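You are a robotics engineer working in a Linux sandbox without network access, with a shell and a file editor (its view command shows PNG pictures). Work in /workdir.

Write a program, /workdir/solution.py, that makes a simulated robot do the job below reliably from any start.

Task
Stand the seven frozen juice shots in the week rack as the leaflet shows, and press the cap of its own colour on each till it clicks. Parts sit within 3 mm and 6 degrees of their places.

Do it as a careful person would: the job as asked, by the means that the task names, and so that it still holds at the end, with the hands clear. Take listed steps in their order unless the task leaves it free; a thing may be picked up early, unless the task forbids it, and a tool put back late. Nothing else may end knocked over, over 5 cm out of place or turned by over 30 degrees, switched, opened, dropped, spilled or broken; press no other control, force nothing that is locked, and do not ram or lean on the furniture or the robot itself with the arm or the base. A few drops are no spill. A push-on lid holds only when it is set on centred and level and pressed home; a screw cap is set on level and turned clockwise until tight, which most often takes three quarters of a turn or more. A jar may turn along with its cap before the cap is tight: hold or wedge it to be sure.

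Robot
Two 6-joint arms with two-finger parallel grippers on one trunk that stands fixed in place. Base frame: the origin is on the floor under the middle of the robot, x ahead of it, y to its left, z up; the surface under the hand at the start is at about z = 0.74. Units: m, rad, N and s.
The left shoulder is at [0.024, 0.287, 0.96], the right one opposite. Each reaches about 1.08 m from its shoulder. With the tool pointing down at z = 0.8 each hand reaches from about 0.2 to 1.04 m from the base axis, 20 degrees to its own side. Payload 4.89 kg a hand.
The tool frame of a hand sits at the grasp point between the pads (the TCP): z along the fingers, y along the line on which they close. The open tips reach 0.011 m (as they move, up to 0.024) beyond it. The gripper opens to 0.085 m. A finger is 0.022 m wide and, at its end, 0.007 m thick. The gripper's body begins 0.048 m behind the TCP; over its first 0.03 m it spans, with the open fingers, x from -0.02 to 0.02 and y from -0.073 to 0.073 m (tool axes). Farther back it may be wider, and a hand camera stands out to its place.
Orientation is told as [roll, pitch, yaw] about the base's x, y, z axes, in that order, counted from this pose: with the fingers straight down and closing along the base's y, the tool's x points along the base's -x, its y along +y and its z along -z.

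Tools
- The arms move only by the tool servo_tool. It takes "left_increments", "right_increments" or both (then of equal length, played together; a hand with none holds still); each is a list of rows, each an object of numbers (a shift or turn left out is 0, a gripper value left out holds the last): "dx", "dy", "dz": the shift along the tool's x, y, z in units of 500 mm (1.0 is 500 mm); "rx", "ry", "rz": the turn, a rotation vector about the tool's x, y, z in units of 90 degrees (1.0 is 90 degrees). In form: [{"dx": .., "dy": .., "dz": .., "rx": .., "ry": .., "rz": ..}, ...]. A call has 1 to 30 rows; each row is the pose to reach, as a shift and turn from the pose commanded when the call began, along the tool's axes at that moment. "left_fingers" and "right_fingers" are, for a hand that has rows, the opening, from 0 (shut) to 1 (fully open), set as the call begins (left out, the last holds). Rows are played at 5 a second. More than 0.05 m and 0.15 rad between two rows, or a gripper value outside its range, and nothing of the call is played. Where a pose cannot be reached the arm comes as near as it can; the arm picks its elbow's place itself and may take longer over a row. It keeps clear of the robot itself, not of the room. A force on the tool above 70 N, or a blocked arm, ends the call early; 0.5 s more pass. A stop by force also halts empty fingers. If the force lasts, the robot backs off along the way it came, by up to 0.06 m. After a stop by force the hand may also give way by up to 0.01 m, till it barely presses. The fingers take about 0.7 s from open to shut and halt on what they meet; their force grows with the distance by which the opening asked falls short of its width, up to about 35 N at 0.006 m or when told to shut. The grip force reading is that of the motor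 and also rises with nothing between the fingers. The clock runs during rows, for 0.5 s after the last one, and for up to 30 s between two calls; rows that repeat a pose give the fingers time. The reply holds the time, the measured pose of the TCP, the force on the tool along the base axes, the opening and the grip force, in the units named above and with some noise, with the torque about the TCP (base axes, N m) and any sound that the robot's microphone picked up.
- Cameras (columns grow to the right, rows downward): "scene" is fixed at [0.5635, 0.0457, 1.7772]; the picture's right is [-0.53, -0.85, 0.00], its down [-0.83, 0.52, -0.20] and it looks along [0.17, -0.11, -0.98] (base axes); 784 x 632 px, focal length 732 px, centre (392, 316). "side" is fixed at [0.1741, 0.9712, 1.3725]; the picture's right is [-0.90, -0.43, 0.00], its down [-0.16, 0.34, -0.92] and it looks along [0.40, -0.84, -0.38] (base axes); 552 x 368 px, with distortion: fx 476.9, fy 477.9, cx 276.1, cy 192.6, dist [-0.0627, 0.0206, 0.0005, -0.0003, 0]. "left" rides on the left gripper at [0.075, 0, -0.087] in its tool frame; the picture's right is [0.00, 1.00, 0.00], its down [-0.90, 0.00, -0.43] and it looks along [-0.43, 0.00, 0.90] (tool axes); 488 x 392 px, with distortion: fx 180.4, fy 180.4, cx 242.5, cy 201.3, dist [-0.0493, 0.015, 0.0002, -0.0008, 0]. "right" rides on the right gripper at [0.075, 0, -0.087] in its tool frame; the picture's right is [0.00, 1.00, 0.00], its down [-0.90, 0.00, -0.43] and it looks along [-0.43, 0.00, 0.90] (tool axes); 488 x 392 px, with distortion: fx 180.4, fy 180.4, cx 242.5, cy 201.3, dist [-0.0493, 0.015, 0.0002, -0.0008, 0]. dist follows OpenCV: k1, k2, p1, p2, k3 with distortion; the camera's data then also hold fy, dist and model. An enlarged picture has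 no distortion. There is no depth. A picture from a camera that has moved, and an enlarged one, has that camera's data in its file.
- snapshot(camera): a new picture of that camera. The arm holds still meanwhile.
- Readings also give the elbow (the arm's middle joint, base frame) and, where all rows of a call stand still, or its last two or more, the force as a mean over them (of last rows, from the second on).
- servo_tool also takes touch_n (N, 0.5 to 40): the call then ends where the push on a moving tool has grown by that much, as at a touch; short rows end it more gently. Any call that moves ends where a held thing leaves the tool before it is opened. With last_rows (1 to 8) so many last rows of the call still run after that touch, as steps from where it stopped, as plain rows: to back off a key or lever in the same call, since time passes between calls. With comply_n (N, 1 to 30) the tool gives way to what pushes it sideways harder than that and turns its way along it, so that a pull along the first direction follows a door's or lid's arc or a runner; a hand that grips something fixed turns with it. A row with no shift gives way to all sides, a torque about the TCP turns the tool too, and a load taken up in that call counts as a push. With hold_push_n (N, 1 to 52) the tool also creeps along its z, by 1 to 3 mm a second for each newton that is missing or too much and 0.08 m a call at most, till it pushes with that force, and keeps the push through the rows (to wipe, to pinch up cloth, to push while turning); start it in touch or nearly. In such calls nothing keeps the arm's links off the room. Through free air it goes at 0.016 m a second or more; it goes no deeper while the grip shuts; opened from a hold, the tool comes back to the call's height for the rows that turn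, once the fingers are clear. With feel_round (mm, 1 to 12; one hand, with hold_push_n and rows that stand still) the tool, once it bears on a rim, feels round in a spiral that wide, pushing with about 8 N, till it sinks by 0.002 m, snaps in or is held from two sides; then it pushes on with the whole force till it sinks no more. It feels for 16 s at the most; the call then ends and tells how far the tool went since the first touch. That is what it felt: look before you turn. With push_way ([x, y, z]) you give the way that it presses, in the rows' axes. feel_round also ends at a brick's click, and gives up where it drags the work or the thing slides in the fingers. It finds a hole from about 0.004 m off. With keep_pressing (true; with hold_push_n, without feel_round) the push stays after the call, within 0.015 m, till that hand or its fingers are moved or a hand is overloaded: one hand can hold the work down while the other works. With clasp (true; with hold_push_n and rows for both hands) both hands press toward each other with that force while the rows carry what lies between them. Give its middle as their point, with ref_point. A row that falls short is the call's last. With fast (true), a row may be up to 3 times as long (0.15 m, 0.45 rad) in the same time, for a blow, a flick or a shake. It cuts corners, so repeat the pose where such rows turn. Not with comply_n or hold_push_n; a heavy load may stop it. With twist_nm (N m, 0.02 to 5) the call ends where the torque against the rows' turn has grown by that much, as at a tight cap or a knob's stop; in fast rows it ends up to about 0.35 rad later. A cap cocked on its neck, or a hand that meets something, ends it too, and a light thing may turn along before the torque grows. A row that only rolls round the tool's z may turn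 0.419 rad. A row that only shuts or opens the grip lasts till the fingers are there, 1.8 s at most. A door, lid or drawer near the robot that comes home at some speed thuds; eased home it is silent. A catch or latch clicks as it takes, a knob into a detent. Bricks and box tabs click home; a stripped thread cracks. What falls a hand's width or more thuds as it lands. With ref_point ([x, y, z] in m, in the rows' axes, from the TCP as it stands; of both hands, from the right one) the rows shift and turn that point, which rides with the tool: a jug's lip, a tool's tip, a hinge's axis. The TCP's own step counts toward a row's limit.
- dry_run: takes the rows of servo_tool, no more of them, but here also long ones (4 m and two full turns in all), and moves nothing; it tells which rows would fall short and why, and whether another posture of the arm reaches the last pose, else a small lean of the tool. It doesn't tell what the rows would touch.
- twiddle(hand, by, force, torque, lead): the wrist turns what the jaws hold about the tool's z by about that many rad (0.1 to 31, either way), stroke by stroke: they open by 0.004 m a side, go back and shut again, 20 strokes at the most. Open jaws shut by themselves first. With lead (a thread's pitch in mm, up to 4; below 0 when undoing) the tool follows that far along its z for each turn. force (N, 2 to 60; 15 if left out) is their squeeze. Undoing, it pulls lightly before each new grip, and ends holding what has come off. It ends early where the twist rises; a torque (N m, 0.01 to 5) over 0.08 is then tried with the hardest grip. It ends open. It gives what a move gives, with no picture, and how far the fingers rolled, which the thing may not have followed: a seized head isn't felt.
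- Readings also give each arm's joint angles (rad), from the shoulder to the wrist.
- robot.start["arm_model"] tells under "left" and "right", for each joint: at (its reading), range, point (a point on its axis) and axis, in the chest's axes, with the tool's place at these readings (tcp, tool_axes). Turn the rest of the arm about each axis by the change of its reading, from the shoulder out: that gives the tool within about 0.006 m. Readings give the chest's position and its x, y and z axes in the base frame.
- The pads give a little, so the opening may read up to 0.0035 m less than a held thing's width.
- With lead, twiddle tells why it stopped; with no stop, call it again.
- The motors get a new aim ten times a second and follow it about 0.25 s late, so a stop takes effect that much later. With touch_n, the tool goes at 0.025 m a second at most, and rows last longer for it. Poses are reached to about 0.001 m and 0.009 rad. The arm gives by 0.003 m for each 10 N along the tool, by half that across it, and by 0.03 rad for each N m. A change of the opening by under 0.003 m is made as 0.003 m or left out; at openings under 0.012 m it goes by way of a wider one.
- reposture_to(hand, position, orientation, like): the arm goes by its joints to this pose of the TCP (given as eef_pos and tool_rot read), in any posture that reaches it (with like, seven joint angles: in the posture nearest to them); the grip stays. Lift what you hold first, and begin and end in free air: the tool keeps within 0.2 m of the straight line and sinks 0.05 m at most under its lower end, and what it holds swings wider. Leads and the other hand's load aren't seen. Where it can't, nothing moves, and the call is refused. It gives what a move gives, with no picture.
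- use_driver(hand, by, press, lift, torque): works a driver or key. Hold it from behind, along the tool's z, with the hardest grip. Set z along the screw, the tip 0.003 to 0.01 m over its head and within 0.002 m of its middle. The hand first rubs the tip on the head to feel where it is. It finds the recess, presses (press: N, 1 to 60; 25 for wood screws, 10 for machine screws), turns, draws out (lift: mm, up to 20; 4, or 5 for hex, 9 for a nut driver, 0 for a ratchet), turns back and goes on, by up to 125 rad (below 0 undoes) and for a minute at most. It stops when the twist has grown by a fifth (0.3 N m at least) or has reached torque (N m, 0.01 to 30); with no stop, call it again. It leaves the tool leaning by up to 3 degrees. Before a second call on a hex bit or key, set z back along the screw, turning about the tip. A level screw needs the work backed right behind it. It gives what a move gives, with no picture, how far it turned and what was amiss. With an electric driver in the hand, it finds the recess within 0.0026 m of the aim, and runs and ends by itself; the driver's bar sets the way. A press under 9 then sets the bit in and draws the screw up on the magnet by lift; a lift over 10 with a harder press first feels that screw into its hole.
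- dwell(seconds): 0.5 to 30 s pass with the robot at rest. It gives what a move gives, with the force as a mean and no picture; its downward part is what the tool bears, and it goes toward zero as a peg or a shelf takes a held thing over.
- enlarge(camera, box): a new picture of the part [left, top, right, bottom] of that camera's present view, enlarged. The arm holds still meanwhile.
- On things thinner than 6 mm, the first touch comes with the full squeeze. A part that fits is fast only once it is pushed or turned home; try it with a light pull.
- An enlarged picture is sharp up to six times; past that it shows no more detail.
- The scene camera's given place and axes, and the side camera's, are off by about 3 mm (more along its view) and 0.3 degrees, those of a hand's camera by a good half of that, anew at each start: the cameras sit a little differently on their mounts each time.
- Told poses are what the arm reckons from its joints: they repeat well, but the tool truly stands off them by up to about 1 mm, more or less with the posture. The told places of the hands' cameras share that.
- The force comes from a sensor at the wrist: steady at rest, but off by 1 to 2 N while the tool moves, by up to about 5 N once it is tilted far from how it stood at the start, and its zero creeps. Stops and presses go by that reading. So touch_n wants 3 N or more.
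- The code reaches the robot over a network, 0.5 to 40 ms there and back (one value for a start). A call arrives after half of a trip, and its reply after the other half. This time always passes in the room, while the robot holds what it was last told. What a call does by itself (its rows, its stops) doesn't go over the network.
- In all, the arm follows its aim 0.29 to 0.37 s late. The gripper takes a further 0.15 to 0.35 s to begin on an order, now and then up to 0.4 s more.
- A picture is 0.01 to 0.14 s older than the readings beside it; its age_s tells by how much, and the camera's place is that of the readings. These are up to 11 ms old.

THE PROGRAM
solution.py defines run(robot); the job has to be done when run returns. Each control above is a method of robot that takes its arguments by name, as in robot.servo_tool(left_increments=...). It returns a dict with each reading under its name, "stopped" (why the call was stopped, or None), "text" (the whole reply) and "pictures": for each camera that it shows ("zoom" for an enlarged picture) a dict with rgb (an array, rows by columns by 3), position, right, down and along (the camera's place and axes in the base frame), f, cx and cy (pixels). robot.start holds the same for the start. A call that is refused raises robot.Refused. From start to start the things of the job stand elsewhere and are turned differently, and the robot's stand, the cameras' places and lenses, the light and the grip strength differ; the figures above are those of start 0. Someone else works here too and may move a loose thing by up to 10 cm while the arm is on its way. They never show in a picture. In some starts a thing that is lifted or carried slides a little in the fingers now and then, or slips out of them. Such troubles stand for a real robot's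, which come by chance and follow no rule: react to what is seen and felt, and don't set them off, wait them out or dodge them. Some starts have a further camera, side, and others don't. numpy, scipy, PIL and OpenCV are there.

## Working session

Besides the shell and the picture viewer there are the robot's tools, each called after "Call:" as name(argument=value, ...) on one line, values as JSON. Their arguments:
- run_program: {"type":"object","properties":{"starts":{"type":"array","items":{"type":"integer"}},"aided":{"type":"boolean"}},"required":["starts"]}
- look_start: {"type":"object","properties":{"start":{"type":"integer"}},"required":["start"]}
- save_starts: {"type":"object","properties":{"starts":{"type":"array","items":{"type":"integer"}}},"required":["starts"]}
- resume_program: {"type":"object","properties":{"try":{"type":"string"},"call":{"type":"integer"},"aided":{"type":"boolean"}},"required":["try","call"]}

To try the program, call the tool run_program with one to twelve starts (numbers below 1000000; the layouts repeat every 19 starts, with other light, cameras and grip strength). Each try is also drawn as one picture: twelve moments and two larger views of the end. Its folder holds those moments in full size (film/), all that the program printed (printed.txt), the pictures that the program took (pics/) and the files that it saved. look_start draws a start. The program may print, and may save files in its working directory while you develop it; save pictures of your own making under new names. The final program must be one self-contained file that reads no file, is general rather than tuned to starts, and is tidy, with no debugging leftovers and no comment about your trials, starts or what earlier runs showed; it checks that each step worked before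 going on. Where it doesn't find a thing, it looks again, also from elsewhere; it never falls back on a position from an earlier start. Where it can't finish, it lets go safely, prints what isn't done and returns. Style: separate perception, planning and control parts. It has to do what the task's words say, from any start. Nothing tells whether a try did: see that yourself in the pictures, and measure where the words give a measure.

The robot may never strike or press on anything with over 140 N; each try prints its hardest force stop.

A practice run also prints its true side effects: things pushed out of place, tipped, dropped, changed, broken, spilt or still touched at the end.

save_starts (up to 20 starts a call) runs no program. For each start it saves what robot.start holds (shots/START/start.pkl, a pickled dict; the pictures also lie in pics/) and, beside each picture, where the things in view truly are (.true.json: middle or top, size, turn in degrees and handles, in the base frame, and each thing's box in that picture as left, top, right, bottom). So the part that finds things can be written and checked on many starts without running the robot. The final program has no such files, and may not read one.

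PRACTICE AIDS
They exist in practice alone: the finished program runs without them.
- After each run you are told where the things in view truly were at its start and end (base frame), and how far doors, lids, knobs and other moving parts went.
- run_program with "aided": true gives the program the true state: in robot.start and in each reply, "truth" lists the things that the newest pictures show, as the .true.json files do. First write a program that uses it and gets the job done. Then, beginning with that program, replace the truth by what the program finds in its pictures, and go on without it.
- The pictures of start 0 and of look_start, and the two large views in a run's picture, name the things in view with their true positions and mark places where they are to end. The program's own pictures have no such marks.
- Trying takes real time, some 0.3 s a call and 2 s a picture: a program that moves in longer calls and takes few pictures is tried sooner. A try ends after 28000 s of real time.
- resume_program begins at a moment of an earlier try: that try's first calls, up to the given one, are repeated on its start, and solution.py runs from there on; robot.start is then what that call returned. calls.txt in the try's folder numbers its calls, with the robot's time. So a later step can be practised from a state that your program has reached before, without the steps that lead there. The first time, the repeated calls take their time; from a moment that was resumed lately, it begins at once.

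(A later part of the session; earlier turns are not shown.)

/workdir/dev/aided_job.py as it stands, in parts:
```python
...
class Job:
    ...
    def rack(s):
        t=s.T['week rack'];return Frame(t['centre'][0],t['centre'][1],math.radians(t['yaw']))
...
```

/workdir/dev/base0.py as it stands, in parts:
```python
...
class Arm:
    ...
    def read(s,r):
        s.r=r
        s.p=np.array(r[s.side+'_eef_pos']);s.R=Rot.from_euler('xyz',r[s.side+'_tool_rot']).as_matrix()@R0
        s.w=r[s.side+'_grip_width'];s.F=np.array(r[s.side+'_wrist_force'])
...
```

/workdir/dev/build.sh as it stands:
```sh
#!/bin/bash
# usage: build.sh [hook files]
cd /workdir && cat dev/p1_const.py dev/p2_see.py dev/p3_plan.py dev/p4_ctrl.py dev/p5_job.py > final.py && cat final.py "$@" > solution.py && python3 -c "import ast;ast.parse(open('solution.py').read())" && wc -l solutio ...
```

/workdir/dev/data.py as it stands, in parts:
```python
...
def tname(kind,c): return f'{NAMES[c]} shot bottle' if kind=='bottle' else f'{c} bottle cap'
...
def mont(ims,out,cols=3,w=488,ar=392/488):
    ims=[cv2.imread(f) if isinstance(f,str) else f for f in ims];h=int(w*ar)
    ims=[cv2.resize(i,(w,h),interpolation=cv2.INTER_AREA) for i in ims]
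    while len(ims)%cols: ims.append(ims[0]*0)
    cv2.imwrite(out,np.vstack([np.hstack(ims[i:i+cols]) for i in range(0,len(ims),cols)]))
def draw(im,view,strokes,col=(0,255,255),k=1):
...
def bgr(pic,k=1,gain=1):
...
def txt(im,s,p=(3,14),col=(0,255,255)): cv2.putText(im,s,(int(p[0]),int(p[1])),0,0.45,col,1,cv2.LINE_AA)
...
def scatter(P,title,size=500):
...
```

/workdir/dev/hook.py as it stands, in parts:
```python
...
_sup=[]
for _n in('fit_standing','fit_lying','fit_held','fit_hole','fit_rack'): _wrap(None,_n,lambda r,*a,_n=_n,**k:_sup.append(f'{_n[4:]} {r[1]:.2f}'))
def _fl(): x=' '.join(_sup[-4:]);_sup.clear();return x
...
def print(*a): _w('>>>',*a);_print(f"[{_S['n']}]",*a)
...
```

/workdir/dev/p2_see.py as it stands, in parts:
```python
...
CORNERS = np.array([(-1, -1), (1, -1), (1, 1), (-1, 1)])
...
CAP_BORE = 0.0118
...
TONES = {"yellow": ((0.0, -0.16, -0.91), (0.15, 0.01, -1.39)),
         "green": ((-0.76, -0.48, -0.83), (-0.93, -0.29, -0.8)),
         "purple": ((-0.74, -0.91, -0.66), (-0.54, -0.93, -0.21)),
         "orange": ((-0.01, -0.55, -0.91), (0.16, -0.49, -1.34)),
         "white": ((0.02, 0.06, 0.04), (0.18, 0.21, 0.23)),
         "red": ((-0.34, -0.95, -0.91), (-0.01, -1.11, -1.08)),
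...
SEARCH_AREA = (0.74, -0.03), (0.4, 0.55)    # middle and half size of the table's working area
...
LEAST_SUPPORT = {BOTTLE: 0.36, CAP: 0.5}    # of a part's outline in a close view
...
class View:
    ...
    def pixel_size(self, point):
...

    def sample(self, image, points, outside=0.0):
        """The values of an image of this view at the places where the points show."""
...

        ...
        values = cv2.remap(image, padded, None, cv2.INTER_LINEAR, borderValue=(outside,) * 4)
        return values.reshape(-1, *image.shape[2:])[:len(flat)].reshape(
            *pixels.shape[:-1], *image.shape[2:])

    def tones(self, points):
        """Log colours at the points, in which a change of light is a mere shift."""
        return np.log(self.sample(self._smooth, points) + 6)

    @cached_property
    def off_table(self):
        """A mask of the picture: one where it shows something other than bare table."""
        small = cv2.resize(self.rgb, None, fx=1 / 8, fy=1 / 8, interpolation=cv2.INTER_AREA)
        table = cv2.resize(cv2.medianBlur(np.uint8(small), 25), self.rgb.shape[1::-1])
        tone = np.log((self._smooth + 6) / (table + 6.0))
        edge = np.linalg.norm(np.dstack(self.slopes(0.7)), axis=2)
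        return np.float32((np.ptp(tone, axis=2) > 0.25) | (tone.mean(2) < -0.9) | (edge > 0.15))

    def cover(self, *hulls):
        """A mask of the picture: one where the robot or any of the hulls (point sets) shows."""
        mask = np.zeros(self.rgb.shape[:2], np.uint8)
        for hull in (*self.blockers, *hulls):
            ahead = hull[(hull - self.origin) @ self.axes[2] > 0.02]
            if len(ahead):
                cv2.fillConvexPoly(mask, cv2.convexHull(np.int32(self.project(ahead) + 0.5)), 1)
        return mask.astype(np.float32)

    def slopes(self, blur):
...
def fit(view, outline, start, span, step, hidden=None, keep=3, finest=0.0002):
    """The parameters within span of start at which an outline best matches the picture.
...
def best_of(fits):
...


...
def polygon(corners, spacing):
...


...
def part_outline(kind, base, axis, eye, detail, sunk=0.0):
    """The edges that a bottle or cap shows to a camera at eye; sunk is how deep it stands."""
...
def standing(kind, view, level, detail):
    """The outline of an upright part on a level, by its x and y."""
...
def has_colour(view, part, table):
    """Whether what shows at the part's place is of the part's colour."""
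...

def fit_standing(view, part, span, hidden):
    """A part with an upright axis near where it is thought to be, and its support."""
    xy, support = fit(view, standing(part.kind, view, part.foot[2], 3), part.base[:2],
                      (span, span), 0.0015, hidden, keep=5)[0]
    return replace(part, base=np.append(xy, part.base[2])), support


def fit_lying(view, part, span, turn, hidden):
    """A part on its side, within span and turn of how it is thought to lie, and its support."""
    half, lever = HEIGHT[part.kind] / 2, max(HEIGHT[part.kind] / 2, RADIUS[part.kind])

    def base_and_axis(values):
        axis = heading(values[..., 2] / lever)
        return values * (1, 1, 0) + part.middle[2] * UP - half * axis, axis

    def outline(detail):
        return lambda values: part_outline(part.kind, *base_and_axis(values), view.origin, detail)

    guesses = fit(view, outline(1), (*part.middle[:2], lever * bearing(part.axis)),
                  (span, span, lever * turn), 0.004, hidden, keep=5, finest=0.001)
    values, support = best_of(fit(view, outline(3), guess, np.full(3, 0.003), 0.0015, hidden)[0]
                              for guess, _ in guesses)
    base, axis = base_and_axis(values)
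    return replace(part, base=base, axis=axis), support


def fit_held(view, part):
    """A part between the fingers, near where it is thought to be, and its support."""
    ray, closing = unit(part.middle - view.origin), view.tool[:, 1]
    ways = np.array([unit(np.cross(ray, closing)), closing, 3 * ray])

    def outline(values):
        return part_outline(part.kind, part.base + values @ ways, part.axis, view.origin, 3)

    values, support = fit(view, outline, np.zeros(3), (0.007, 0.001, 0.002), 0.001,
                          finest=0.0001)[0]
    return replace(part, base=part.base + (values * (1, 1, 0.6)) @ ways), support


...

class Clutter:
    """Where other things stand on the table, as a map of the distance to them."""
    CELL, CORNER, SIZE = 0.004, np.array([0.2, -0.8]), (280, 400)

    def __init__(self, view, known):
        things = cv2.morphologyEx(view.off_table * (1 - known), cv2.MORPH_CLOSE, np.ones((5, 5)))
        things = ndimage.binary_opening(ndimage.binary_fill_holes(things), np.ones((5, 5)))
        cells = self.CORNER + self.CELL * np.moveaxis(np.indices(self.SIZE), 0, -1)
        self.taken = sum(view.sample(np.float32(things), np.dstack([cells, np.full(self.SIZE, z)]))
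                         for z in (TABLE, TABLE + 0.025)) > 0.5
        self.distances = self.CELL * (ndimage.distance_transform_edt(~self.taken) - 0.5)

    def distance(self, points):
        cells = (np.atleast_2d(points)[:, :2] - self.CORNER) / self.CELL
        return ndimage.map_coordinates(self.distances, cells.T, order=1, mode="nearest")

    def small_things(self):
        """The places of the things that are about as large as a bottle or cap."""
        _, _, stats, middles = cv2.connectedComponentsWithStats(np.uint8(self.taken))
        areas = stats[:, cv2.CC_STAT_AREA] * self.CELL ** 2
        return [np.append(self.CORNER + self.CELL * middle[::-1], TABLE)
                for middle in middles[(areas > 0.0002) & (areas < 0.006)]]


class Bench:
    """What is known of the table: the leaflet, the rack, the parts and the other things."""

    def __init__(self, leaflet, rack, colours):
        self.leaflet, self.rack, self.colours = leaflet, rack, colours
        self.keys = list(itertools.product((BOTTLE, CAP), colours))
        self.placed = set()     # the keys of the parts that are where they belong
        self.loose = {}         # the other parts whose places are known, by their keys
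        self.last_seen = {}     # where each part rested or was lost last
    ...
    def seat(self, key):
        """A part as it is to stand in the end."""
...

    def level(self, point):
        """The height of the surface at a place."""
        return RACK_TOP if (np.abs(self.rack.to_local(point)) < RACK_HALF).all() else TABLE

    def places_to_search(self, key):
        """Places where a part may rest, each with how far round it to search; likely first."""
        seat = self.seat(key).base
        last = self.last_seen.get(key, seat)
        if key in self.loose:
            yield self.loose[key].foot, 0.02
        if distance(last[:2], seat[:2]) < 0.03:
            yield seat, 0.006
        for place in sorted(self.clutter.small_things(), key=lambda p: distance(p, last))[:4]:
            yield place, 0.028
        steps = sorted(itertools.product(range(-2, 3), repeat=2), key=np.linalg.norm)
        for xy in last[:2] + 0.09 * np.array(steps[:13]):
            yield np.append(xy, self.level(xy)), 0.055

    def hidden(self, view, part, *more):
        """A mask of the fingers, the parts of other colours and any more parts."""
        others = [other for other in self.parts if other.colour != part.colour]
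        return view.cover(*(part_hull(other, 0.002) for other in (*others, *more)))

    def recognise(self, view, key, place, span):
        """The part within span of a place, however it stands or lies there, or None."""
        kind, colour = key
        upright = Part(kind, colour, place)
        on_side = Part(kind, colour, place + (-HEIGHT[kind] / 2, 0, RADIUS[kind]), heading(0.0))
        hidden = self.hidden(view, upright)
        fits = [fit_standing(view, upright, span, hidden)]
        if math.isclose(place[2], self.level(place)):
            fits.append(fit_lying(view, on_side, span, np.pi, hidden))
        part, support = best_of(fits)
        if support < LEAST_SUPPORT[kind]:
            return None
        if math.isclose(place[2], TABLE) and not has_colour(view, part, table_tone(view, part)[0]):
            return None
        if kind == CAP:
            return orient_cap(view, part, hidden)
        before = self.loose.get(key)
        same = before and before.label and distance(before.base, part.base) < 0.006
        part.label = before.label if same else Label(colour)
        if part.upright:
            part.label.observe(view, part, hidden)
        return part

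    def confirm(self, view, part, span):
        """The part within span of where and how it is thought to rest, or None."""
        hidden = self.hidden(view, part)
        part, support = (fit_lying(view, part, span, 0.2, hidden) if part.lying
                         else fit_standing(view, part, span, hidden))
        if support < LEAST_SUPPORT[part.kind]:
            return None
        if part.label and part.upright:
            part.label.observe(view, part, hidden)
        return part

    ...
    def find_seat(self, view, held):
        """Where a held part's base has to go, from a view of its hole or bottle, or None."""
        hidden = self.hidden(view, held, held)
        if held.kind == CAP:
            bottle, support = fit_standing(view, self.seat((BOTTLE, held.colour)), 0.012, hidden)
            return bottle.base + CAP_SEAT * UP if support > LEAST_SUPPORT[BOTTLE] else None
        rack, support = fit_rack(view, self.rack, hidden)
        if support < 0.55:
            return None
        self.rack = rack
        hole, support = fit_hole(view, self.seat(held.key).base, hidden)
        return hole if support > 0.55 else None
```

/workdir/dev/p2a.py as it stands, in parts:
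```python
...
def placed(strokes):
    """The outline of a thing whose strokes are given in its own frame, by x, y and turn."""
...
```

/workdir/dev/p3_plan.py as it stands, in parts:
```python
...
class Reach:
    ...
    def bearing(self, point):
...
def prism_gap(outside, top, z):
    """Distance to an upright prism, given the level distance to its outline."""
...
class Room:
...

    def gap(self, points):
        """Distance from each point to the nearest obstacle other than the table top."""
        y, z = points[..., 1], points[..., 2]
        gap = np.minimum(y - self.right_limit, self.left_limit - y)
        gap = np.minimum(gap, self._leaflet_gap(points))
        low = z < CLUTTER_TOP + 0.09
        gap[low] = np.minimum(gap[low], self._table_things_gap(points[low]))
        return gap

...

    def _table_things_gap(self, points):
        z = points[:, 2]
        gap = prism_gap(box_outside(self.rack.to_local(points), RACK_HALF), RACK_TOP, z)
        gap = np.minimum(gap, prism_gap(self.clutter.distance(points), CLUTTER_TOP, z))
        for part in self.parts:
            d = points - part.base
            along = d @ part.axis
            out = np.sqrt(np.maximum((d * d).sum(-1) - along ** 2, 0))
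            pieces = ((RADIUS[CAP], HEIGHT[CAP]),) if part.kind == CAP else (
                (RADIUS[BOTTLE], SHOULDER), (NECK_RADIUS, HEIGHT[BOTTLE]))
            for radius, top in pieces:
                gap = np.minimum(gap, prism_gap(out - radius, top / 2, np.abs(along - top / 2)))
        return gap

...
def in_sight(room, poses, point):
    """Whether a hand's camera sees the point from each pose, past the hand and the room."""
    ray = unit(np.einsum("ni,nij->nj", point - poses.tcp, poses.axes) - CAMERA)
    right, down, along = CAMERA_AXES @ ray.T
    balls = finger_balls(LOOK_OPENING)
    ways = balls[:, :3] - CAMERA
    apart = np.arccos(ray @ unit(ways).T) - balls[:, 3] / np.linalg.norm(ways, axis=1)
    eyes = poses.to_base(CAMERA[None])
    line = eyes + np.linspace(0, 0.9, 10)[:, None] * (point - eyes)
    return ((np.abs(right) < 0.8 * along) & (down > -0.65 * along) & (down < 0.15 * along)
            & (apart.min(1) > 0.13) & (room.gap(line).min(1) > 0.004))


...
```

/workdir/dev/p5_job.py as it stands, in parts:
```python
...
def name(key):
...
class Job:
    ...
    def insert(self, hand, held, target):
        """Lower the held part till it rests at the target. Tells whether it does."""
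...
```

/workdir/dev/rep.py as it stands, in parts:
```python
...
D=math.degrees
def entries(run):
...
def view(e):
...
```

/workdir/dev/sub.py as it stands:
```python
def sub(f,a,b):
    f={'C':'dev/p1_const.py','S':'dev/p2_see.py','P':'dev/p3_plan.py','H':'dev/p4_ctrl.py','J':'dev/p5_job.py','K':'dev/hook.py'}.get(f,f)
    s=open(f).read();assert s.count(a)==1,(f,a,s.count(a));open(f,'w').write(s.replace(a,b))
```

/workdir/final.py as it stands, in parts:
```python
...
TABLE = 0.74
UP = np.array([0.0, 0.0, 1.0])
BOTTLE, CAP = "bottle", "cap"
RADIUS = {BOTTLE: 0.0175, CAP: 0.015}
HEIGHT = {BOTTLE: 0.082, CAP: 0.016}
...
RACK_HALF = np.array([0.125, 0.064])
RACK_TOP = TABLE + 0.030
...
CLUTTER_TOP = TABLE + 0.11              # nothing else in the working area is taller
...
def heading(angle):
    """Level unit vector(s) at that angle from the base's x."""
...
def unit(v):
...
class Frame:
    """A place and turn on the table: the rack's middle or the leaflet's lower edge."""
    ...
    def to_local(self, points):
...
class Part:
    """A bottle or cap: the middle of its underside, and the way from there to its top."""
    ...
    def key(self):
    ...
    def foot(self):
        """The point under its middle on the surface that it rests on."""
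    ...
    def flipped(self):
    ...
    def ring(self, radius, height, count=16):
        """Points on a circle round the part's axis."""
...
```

View /workdir/v/a.png

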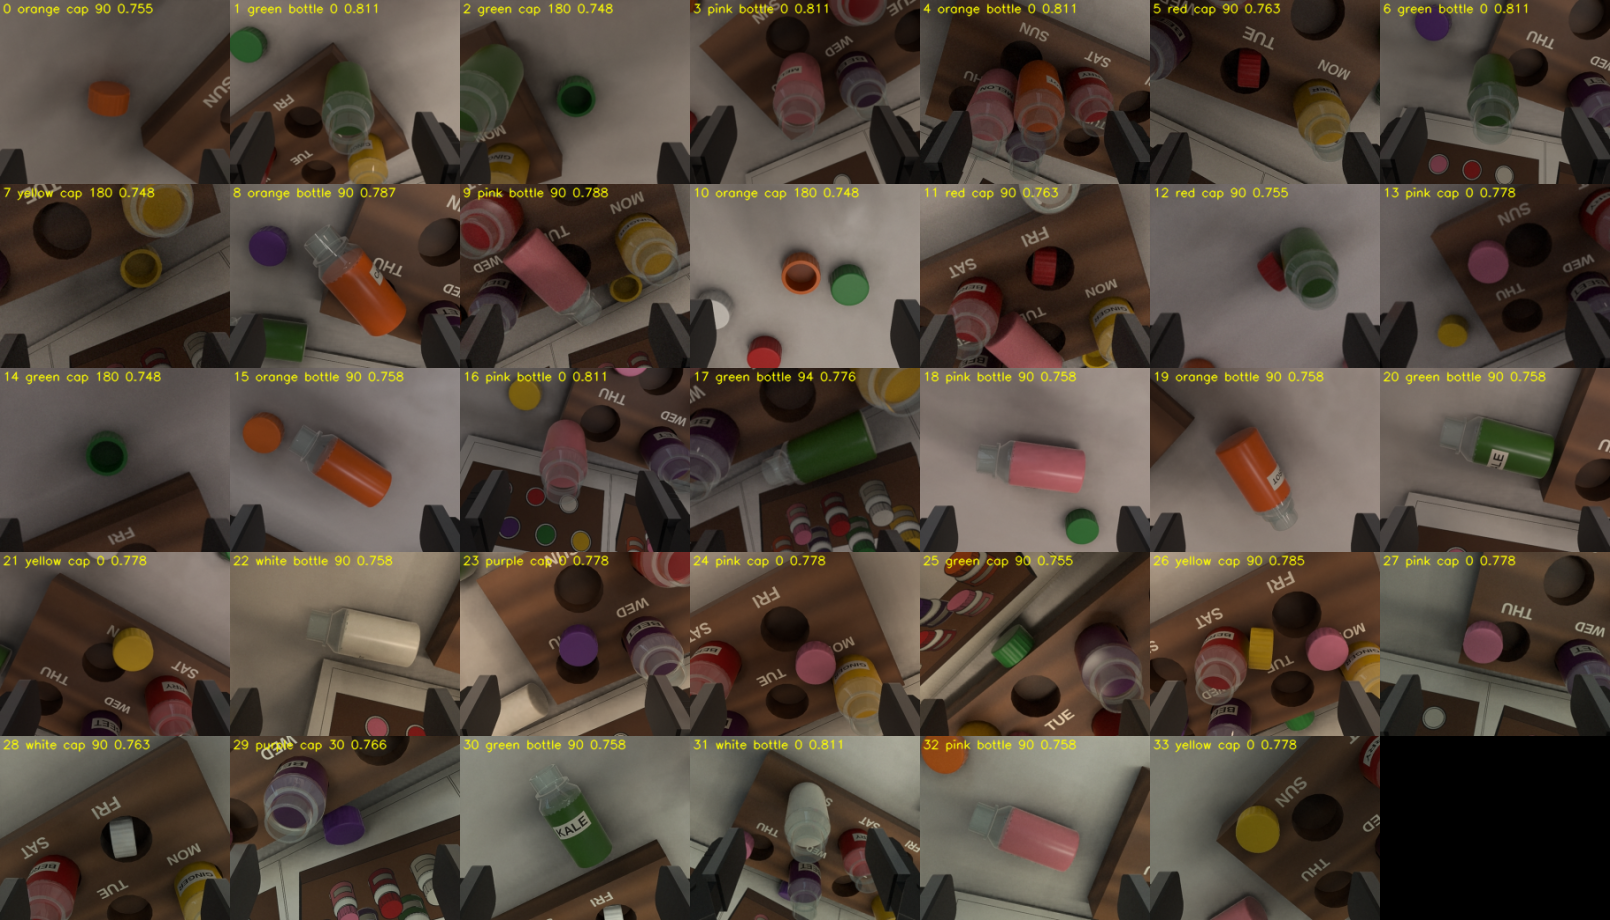

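```bash
cd /workdir && cat > /tmp/e.py <<'E'
import sys;sys.path.insert(0,'dev')
from sub import sub
s=open('dev/p2_see.py').read()
def between(a,b):
    i=s.index(a);return s[i:s.index(b,i)]
sub('S',between('def fit_standing(','def fit_held('),'''def fit_standing(view, part, span, hidden):
    """Fits (a part and its support) of a part with an upright axis, within span of its place."""
    return [(replace(part, base=np.append(xy, part.base[2])), support)
            for xy, support in fit(view, standing(part.kind, view, part.foot[2], 3), part.base[:2],
                                   (span, span), 0.0015, hidden, keep=5)]


def fit_lying(view, part, span, turn, hidden):
    """Fits of a part on its side, within span and turn of how it is thought to lie."""
    half, lever = HEIGHT[part.kind] / 2, max(HEIGHT[part.kind] / 2, RADIUS[part.kind])

    def base_and_axis(values):
        axis = heading(values[..., 2] / lever)
        return values * (1, 1, 0) + part.middle[2] * UP - half * axis, axis

    def outline(detail):
        return lambda values: part_outline(part.kind, *base_and_axis(values), view.origin, detail)

    guesses = fit(view, outline(1), (*part.middle[:2], lever * bearing(part.axis)),
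                  (span, span, lever * turn), 0.004, hidden, keep=8, finest=0.001)
    fits = [fit(view, outline(3), guess, np.full(3, 0.003), 0.0015, hidden, keep=1)[0]
            for guess, _ in guesses]
    return [(Part(*part.key, *base_and_axis(values)), support) for values, support in fits]


''')
sub('S',between('    def level(self, point):','    def hidden(self'),'''    def level(self, point):
        """The height of the surface at a place."""
        return RACK_TOP if (np.abs(self.rack.to_local(point)) < RACK_HALF).all() else TABLE

    def places_to_search(self, key):
        """Places where a part may rest, each with how far round it to search; likely first."""
        last = self.last_seen.get(key, self.seat(key).base)
        if key in self.loose:
            yield self.loose[key].foot, 0.02
        things = sorted(self.clutter.small_things, key=lambda place: distance(place, last))
        new = [self.first_clutter.distance(place)[0] > 0 for place in things]
        for place in list(itertools.compress(things, new))[:4]:
            yield place, 0.028
        steps = sorted(itertools.product(range(-2, 3), repeat=2), key=np.linalg.norm)
        for xy in last[:2] + 0.09 * np.array(steps[:13]):
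            if in_working_area(xy):
                yield np.append(xy, self.level(xy)), 0.055
        for place in list(itertools.compress(things, np.logical_not(new)))[:4]:
            yield place, 0.028

    def _fits_round(self, view, key, place, span, hidden):
        """Fits of a part on all that may bear it there: table, rack, a hole or its bottle."""
        def fits(foot, span, may_lie=True):
            on_side = Part(*key, foot + (-HEIGHT[key[0]] / 2, 0, RADIUS[key[0]]), heading(0.0))
            return (fit_standing(view, Part(*key, foot), span, hidden)
                    + (fit_lying(view, on_side, span, np.pi, hidden) if may_lie else []))

        for level in {self.level(place[:2] + span * corner) for corner in (*CORNERS, 0)}:
            yield from (found for found in fits(np.append(place[:2], level), span)
                        if self.level(found[0].middle) == level)
        for colour in self.colours:
            hole, empty = self.seat((BOTTLE, colour)).base, (BOTTLE, colour) not in self.placed
            if np.abs(hole - place)[:2].max() < span + 0.003:
                if empty:
                    yield from fits(hole, 0.004, may_lie=key[0] == CAP)
                elif key == (CAP, colour):
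                    yield from fits(self.seat(key).base, 0.004, may_lie=False)

''')
sub('S',between('        """The part within span of a place, however','        if kind == CAP:\n            return orient'),'''        """The part within span of a place, however it stands or lies there, or None."""
        kind, colour = key
        hidden = self.hidden(view, Part(*key, place))
        fits = [(part, support) for part, support in self._fits_round(view, key, place, span, hidden)
                if support > LEAST_SUPPORT[kind] and has_colour(view, part, view.table)]
        if not fits:
            return None
        part, _ = best_of(fits)
''')
sub('S','''        part, support = (fit_lying(view, part, span, 0.2, hidden) if part.lying
                         else fit_standing(view, part, span, hidden))
''','''        part, support = best_of(fit_lying(view, part, span, 0.2, hidden) if part.lying
                                else fit_standing(view, part, span, hidden))
''')
sub('S','''            bottle, support = fit_standing(view, self.seat((BOTTLE, held.colour)), 0.012, hidden)
''','''            bottle = self.seat((BOTTLE, held.colour))
            bottle, support = best_of(fit_standing(view, bottle, 0.012, hidden))
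''')
sub('S','''    def cover(self, *hulls):
''','''    @cached_property
    def table(self):
        """The table's log colour: that of the lighter ones among the picture's greyish places."""
        tones = np.log(self._smooth[::4, ::4].reshape(-1, 3) + 6)
        hue, brightness = np.ptp(tones, axis=1), tones.mean(1)
        greyish = hue < max(np.percentile(hue, 20), 0.35)
        low, high = np.percentile(brightness[greyish], (60, 90))
        return np.median(tones[greyish & (brightness >= low) & (brightness <= high)], 0)

    def cover(self, *hulls):
''')
sub('S',between('class Clutter:','class Bench:'),'''def in_working_area(place):
    middle, half = SEARCH_AREA
    return (np.abs(place[:2] - middle) <= half).all()


class Clutter:
    """Where other things stand on the table, as maps of the distance to them."""
    CELL, CORNER, SIZE = 0.004, np.array([0.2, -0.8]), (280, 400)

    def __init__(self, view, known):
        things = cv2.morphologyEx(view.off_table * (1 - known), cv2.MORPH_CLOSE, np.ones((5, 5)))
        things = ndimage.binary_opening(ndimage.binary_fill_holes(things), np.ones((5, 5)))
        cells = self.CORNER + self.CELL * np.moveaxis(np.indices(self.SIZE), 0, -1)
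        taken = sum(view.sample(np.float32(things), np.dstack([cells, np.full(self.SIZE, z)]))
                    for z in (TABLE, TABLE + 0.025)) > 0.5
        _, blobs, stats, middles = cv2.connectedComponentsWithStats(np.uint8(taken))
        areas = stats[:, cv2.CC_STAT_AREA] * self.CELL ** 2
        small = areas < 0.006       # these may be bottles or caps that were not recognised
        places = self.CORNER + self.CELL * middles[small & (areas > 0.0002), ::-1]
        self.small_things = [np.append(xy, TABLE) for xy in places if in_working_area(xy)]
        self._all, self._bulky = (self.CELL * (ndimage.distance_transform_edt(~mask) - 0.5)
                                  for mask in (taken, taken & ~small[blobs]))

    def distance(self, points, bulky_only=False):
        cells = (np.atleast_2d(points)[:, :2] - self.CORNER) / self.CELL
        return ndimage.map_coordinates(self._bulky if bulky_only else self._all, cells.T,
                                       order=1, mode="nearest")


''')
sub('P','''    def gap(self, points):
''','''    def gap(self, points, bulky_only=False):
''')
sub('P','self._table_things_gap(points[low]))','self._table_things_gap(points[low], bulky_only))')
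sub('P','def _table_things_gap(self, points):','def _table_things_gap(self, points, bulky_only):')
sub('P','prism_gap(self.clutter.distance(points), CLUTTER_TOP, z)','prism_gap(self.clutter.distance(points, bulky_only), CLUTTER_TOP, z)')
sub('P','(room.gap(line).min(1) > 0.004))','(room.gap(line, bulky_only=True).min(1) > 0.004))')
sub('K',"_sup.append(f'{_n[4:]} {r[1]:.2f}')","_sup.append(f'{_n[4:]} {best_of(r)[1] if isinstance(r,list) else r[1]:.2f}')")
E
python3 /tmp/e.py; dev/build.sh; cat > dev/t33.py <<'E'
from rep import *
import time
from multiprocessing import Pool
cv2.setNumThreads(1)
E=[e for s in (13,14,16,17,18,5) for e in entries(f'013_start{s}') if e.get('tag')=='study']
def mk(e):
    b=Bench(None,Frame(*e['rack']),list(TONES))
    for k,c,base,ax in e['parts']:
        if base[2]>0.745 and base[2]<0.75: b.placed.add((k,c))
        elif (k,c)!=e['key']: b.loose[(k,c)]=Part(k,c,base,ax)
    return b
def one(i):
    e=E[i];v=view(e);b=mk(e);key=e['key'];t=e['truth'][tname(*key)];c=np.array(t['centre'])
    place=c+np.random.default_rng(i).uniform(-.015,.015,3);place[2]=b.level(place)
    t0=time.time();h=b.hidden(v,Part(*key,place))
    F=list(b._fits_round(v,key,place,0.028,h));dt=time.time()-t0
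    ok=lambda p:np.linalg.norm(p.middle-c)<0.005 and p.lying==(45<t['tilt']<135)
    good=[f for f in F if ok(f[0])];bad=[f for f in F if not ok(f[0]) and has_colour(v,f[0],v.table)]
    g=best_of(good) if good else None;w=best_of(bad) if bad else None
    o=''
    if g and key[0]==CAP:
        p=g[0];p=p.flipped() if (v.origin-p.middle)@p.axis<0 else p
        o=f" bore {v.support(np.stack([polygon(p.ring(CAP_BORE+o,HEIGHT[CAP],24),1.0) for o in(-0.0005,0,0.0005)]),0.0003/v.pixel_size(p.middle),h).max():.2f} face {unit(v.origin-p.middle)@p.axis:.2f}"
    im=bgr(v.pic)
    if g: draw(im,v,part_outline(key[0],g[0].base,g[0].axis,v.origin,3),(0,255,0))
    if w and (not g or w[1]>g[1]): draw(im,v,part_outline(key[0],w[0].base,w[0].axis,v.origin,3),(0,0,255))
    txt(im,f'{i//3}.{i%3}{o}');cv2.imwrite(f'v/s{i}.png',im)
    return (f"{g[1]:.2f}{'' if has_colour(v,g[0],v.table) else 'COL'} e{1000*np.linalg.norm(g[0].middle-c):.0f}" if g else 'NONE')+(f" / {w[1]:.2f}" if w else '')+o+(' BAD' if w and (not g or w[1]>g[1]) else '')
if __name__=='__main__':
    R=Pool(2).map(one,range(len(E)))
    for i in range(0,len(E),3):
        t=E[i]['truth'][tname(*E[i]['key'])];print(i//3,name(E[i]['key']),t['tilt'],t['centre'][2],' | '.join(R[i:i+3]))
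E
time python3 dev/t33.py
```

```text
1831 solution.py
0 orange cap 90 0.755 0.68 e1 / 0.46 bore 0.47 face 0.39 | 0.72 e2 / 0.43 bore 0.77 face 0.01 | 0.75 e1 / 0.40 bore 0.79 face 0.03
1 green bottle 0 0.811 0.72 e1 / 0.47 | 0.68 e2 / 0.43 | 0.66 e0 / 0.38
2 green cap 180 0.748 0.72COL e1 / 0.54 bore 0.84 face 0.92 | 0.71 e1 / 0.47 bore 0.81 face 0.93 | 0.68COL e2 / 0.47 bore 0.81 face 0.95
3 pink bottle 0 0.811 0.62 e0 / 0.45 | 0.63 e1 / 0.47 | 0.62COL e1 / 0.54
4 orange bottle 0 0.811 0.70 e1 / 0.42 | 0.64 e0 / 0.58 | NONE / 0.45 BAD
5 red cap 90 0.763 0.81 e2 / 0.59 bore 0.88 face 0.03 | 0.72 e2 / 0.59 bore 0.40 face 0.40 | 0.69COL e0 / 0.53 bore 0.64 face 0.40
6 green bottle 0 0.811 0.73 e1 / 0.43 | 0.74 e1 / 0.48 | 0.69 e1 / 0.40
7 yellow cap 180 0.748 0.71COL e0 / 0.57 bore 0.84 face 0.94 | 0.78 e1 / 0.57 bore 0.88 face 0.86 | 0.75 e2 / 0.55 bore 0.84 face 0.91
8 orange bottle 90 0.787 0.70 e1 / 0.57 | 0.65 e1 / 0.46 | 0.64COL e1 / 0.29
9 pink bottle 90 0.788 0.62 e1 / 0.71 BAD | 0.66 e1 / 0.55 | 0.71 e2 / 0.53
10 orange cap 180 0.748 0.79COL e0 / 0.58 bore 0.87 face 0.88 | 0.74 e0 / 0.48 bore 0.85 face 0.92 | 0.77COL e0 / 0.54 bore 0.85 face 0.91
11 red cap 90 0.763 0.74COL e1 / 0.62 bore 0.78 face 0.09 | 0.72 e2 / 0.63 bore 0.64 face 0.47 | 0.70COL e2 / 0.58 bore 0.61 face 0.32
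12 red cap 90 0.755 0.74 e1 / 0.49 bore 0.25 face 0.24 | 0.71COL e3 / 0.52 bore 0.67 face 0.32 | 0.69 e1 / 0.43 bore 0.61 face 0.12
13 pink cap 0 0.778 0.81 e1 / 0.55 bore 0.16 face 0.92 | 0.82 e2 / 0.48 bore 0.17 face 0.92 | 0.80 e2 / 0.45 bore 0.14 face 0.89
14 green cap 180 0.748 0.69COL e1 / 0.52 bore 0.82 face 0.94 | 0.70COL e3 / 0.47 bore 0.82 face 0.95 | 0.72COL e2 / 0.52 bore 0.81 face 0.91
15 orange bottle 90 0.758 0.67 e1 / 0.54 | 0.67 e2 / 0.40 | 0.56COL e1 / 0.26
16 pink bottle 0 0.811 0.65 e1 / 0.37 | 0.69 e2 / 0.42 | 0.62 e1 / 0.41
17 green bottle 94 0.776 NONE / 0.54 BAD | NONE / 0.40 BAD | NONE / 0.42 BAD
18 pink bottle 90 0.758 0.58 e1 / 0.46 | 0.55 e1 / 0.41 | 0.48 e1 / 0.40
19 orange bottle 90 0.758 0.58 e1 / 0.54 | 0.65COL e1 / 0.29 | 0.57 e1 / 0.40
20 green bottle 90 0.758 0.68 e2 / 0.42 | NONE / 0.58 BAD | 0.54 e2 / 0.57 BAD
21 yellow cap 0 0.778 0.81 e1 / 0.49 bore 0.15 face 0.89 | 0.80 e1 / 0.52 bore 0.13 face 0.92 | 0.79 e1 / 0.44 bore 0.15 face 0.90
22 white bottle 90 0.758 0.66 e1 / 0.59 | 0.51 e1 / 0.43 | 0.60 e1 / 0.50
23 purple cap 0 0.778 0.78 e1 / 0.56 bore 0.12 face 0.90 | 0.77 e0 bore 0.26 face 0.91 | 0.77 e1 / 0.43 bore 0.27 face 0.90
24 pink cap 0 0.778 0.83 e1 / 0.55 bore 0.11 face 0.88 | 0.78 e1 / 0.57 bore 0.14 face 0.89 | 0.83 e3 / 0.49 bore 0.11 face 0.90
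25 green cap 90 0.755 0.53 e4 / 0.65 bore 0.58 face 0.01 BAD | 0.78 e1 / 0.52 bore 0.87 face 0.03 | 0.41COL e0 / 0.37 bore 0.14 face 0.37
26 yellow cap 90 0.785 0.82 e1 / 0.60 bore 0.05 face 0.02 | NONE / 0.52 BAD | 0.69 e1 / 0.58 bore 0.38 face 0.45
27 pink cap 0 0.778 0.82 e0 / 0.55 bore 0.18 face 0.90 | 0.84 e2 / 0.59 bore 0.16 face 0.89 | 0.81 e1 / 0.45 bore 0.12 face 0.89
28 white cap 90 0.763 0.89 e1 / 0.51 bore 0.95 face 0.04 | 0.83COL e1 / 0.56 bore 0.81 face 0.40 | 0.84COL e1 / 0.63 bore 0.45 face 0.43
29 purple cap 30 0.766 NONE / 0.61 BAD | NONE / 0.47 BAD | NONE / 0.58 BAD
30 green bottle 90 0.758 0.63 e1 / 0.57 | 0.55 e1 / 0.49 | 0.67 e1 / 0.60
31 white bottle 0 0.811 0.68 e1 / 0.49 | 0.63 e1 / 0.40 | 0.64 e1 / 0.42
32 pink bottle 90 0.758 0.61 e1 / 0.55 | 0.57 e2 / 0.53 | 0.50 e1 / 0.52 BAD
33 yellow cap 0 0.778 0.78 e1 / 0.48 bore 0.10 face 0.91 | 0.77 e1 / 0.48 bore 0.10 face 0.92 | 0.79 e1 / 0.42 bore 0.12 face 0.89
real	0m38.657s
user	1m10.949s
sys	0m1.823s
```

```bash
cd /workdir && python3 - <<'E'
import sys;sys.path.insert(0,'dev')
from data import *
mont([f'v/s{i}.png' for i in (14,27,61,62,98,75,77,79,0,16,17,37,85,86,80,36)],'v/a.png',cols=4,w=380)
E
```

```text
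(no output)
```

View /workdir/v/a.png

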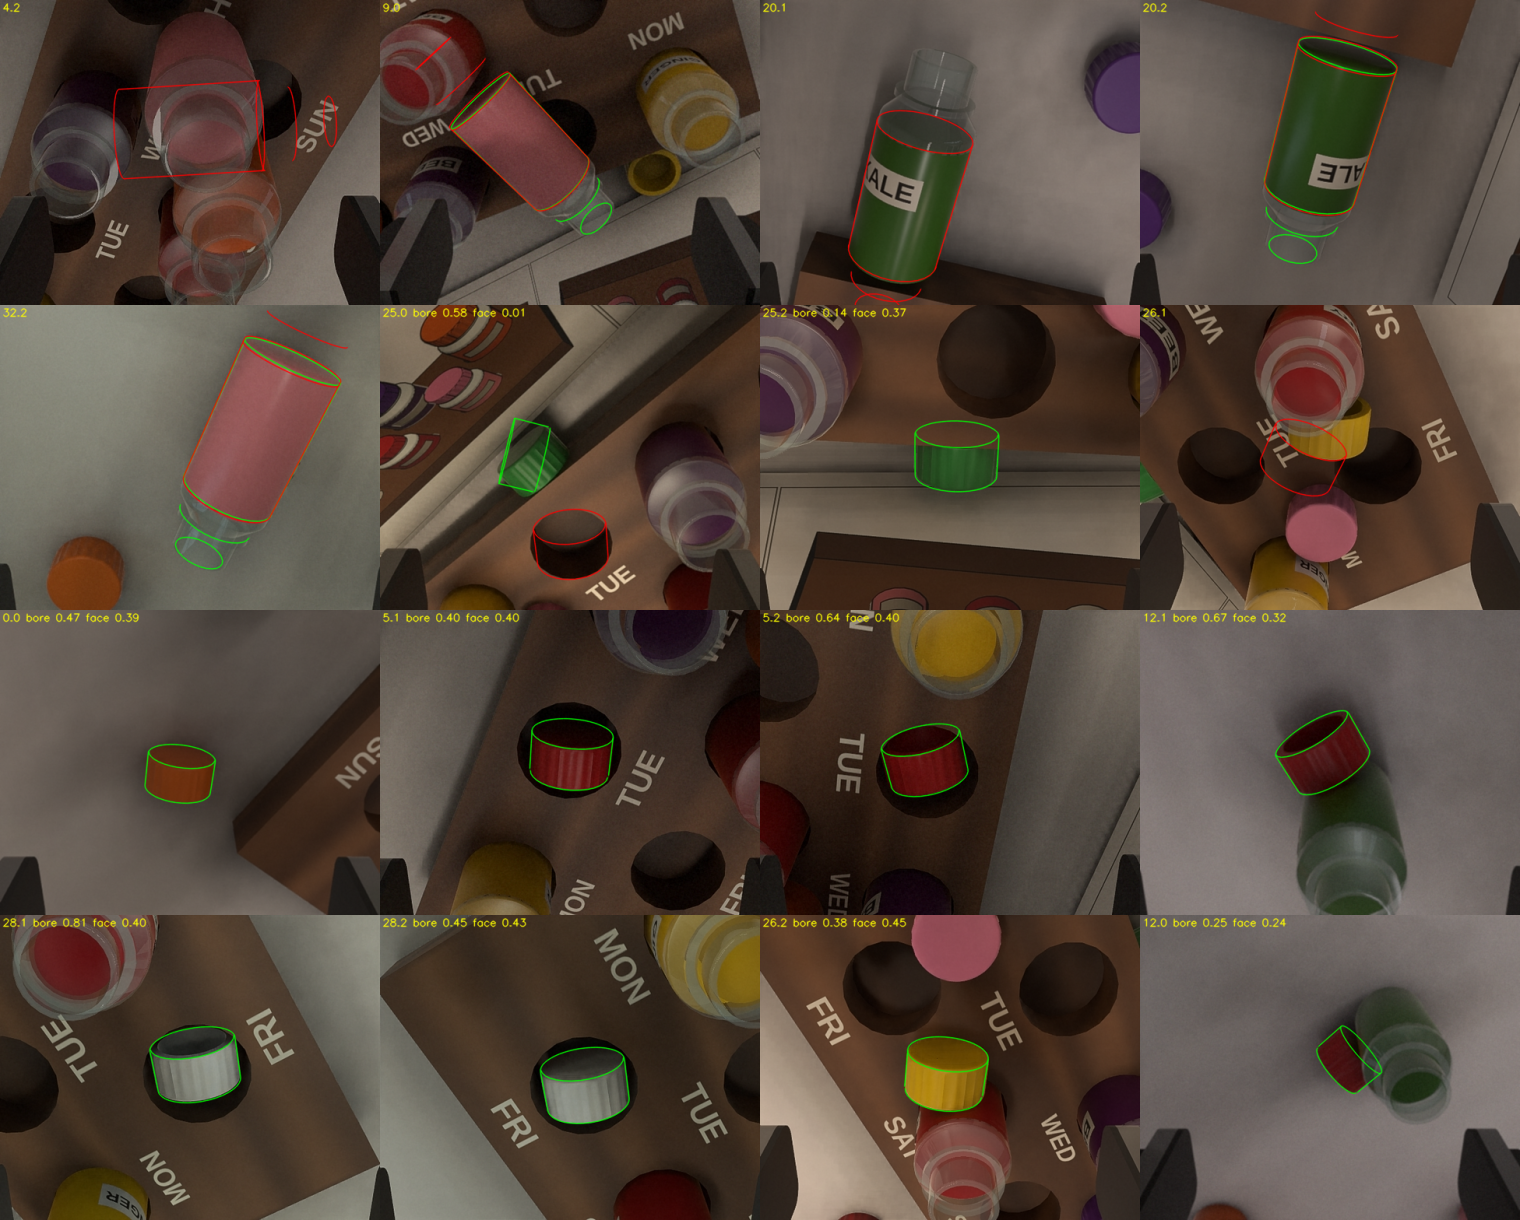

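```bash
cd /workdir && cat > dev/t34.py <<'E'
from rep import *
from t33 import E,mk
from multiprocessing import Pool
cv2.setNumThreads(1)
R=[e for s in (1,2,3,6,7,8,10,11,12,15) for e in entries(f'011_start{s}') if e.get('tag')=='recognise' and e['res']][::2]
def surface(view,part):
    """points on coloured surface facing camera"""
    if part.kind==BOTTLE: pts=np.vstack([part.ring(0.0175,h,24) for h in (0.008,0.016,0.026,0.05)])
    else: pts=np.vstack([part.ring(0.015,h,24) for h in (0.004,0.012)])
    d=pts-part.base;n=unit(d-np.outer(d@part.axis,part.axis))
    t=view.origin-part.middle;t=unit(t-(t@part.axis)*part.axis)
    pts=pts[n@t>0.5]
    if part.kind==CAP:
        near=HEIGHT[CAP]*((view.origin-part.middle)@part.axis>0)
        pts=np.vstack([pts,part.ring(0.0133,near,16)])
    return pts
def feat(v,p,h):
    pts=surface(v,p);pts=pts[v.sample(h,pts,outside=1.)<.5]
    if len(pts)<6: return None
    t=v.tones(pts)-v.table
    return np.median(np.column_stack([t[:,0]-t[:,1],(t[:,0]+t[:,1])/2-t[:,2],t.max(1)]),0)
def one(i):
    if i>=len(E):
        e=R[i-len(E)];v=view(e);p=Part(*e['res']);return [(p.key,feat(v,p,v.cover()),1,'r')]
    e=E[i];v=view(e);b=mk(e);key=e['key'];t=e['truth'][tname(*key)];c=np.array(t['centre'])
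    place=c+np.random.default_rng(i).uniform(-.015,.015,3);place[2]=b.level(place);h=b.hidden(v,Part(*key,place))
    F=sorted(b._fits_round(v,key,place,0.04,h),key=lambda f:-f[1])
    good=[f for f in F if np.linalg.norm(f[0].middle-c)<0.005][:1]
    bad=[f for f in F if np.linalg.norm(np.cross(f[0].middle-v.origin,unit(c-v.origin)))>0.03 and f[1]>0.45][:3]
    return [(key,feat(v,f[0],h),1,i) for f in good]+[(key,feat(v,f[0],h),0,i) for f in bad]
if __name__=='__main__':
    X=[x for r in Pool(2).map(one,range(len(E)+len(R))) for x in r if x[1] is not None];pickle.dump(X,open('v/col.pkl','wb'))
    P=lambda f:[(*f(x[1]),x[0][1] if x[2] else 'k','.' if x[0][0]==BOTTLE and x[2] else 'x' if x[2] else '+') for x in X]
    cv2.imwrite('v/a.png',np.hstack([scatter(P(lambda f:f[:2]),'R-G vs Y-B',700),scatter(P(lambda f:(D(math.atan2(f[1],f[0])),f[2])),'hue vs max',700)]))
E
python3 dev/t34.py
```

```text
(no output)
```

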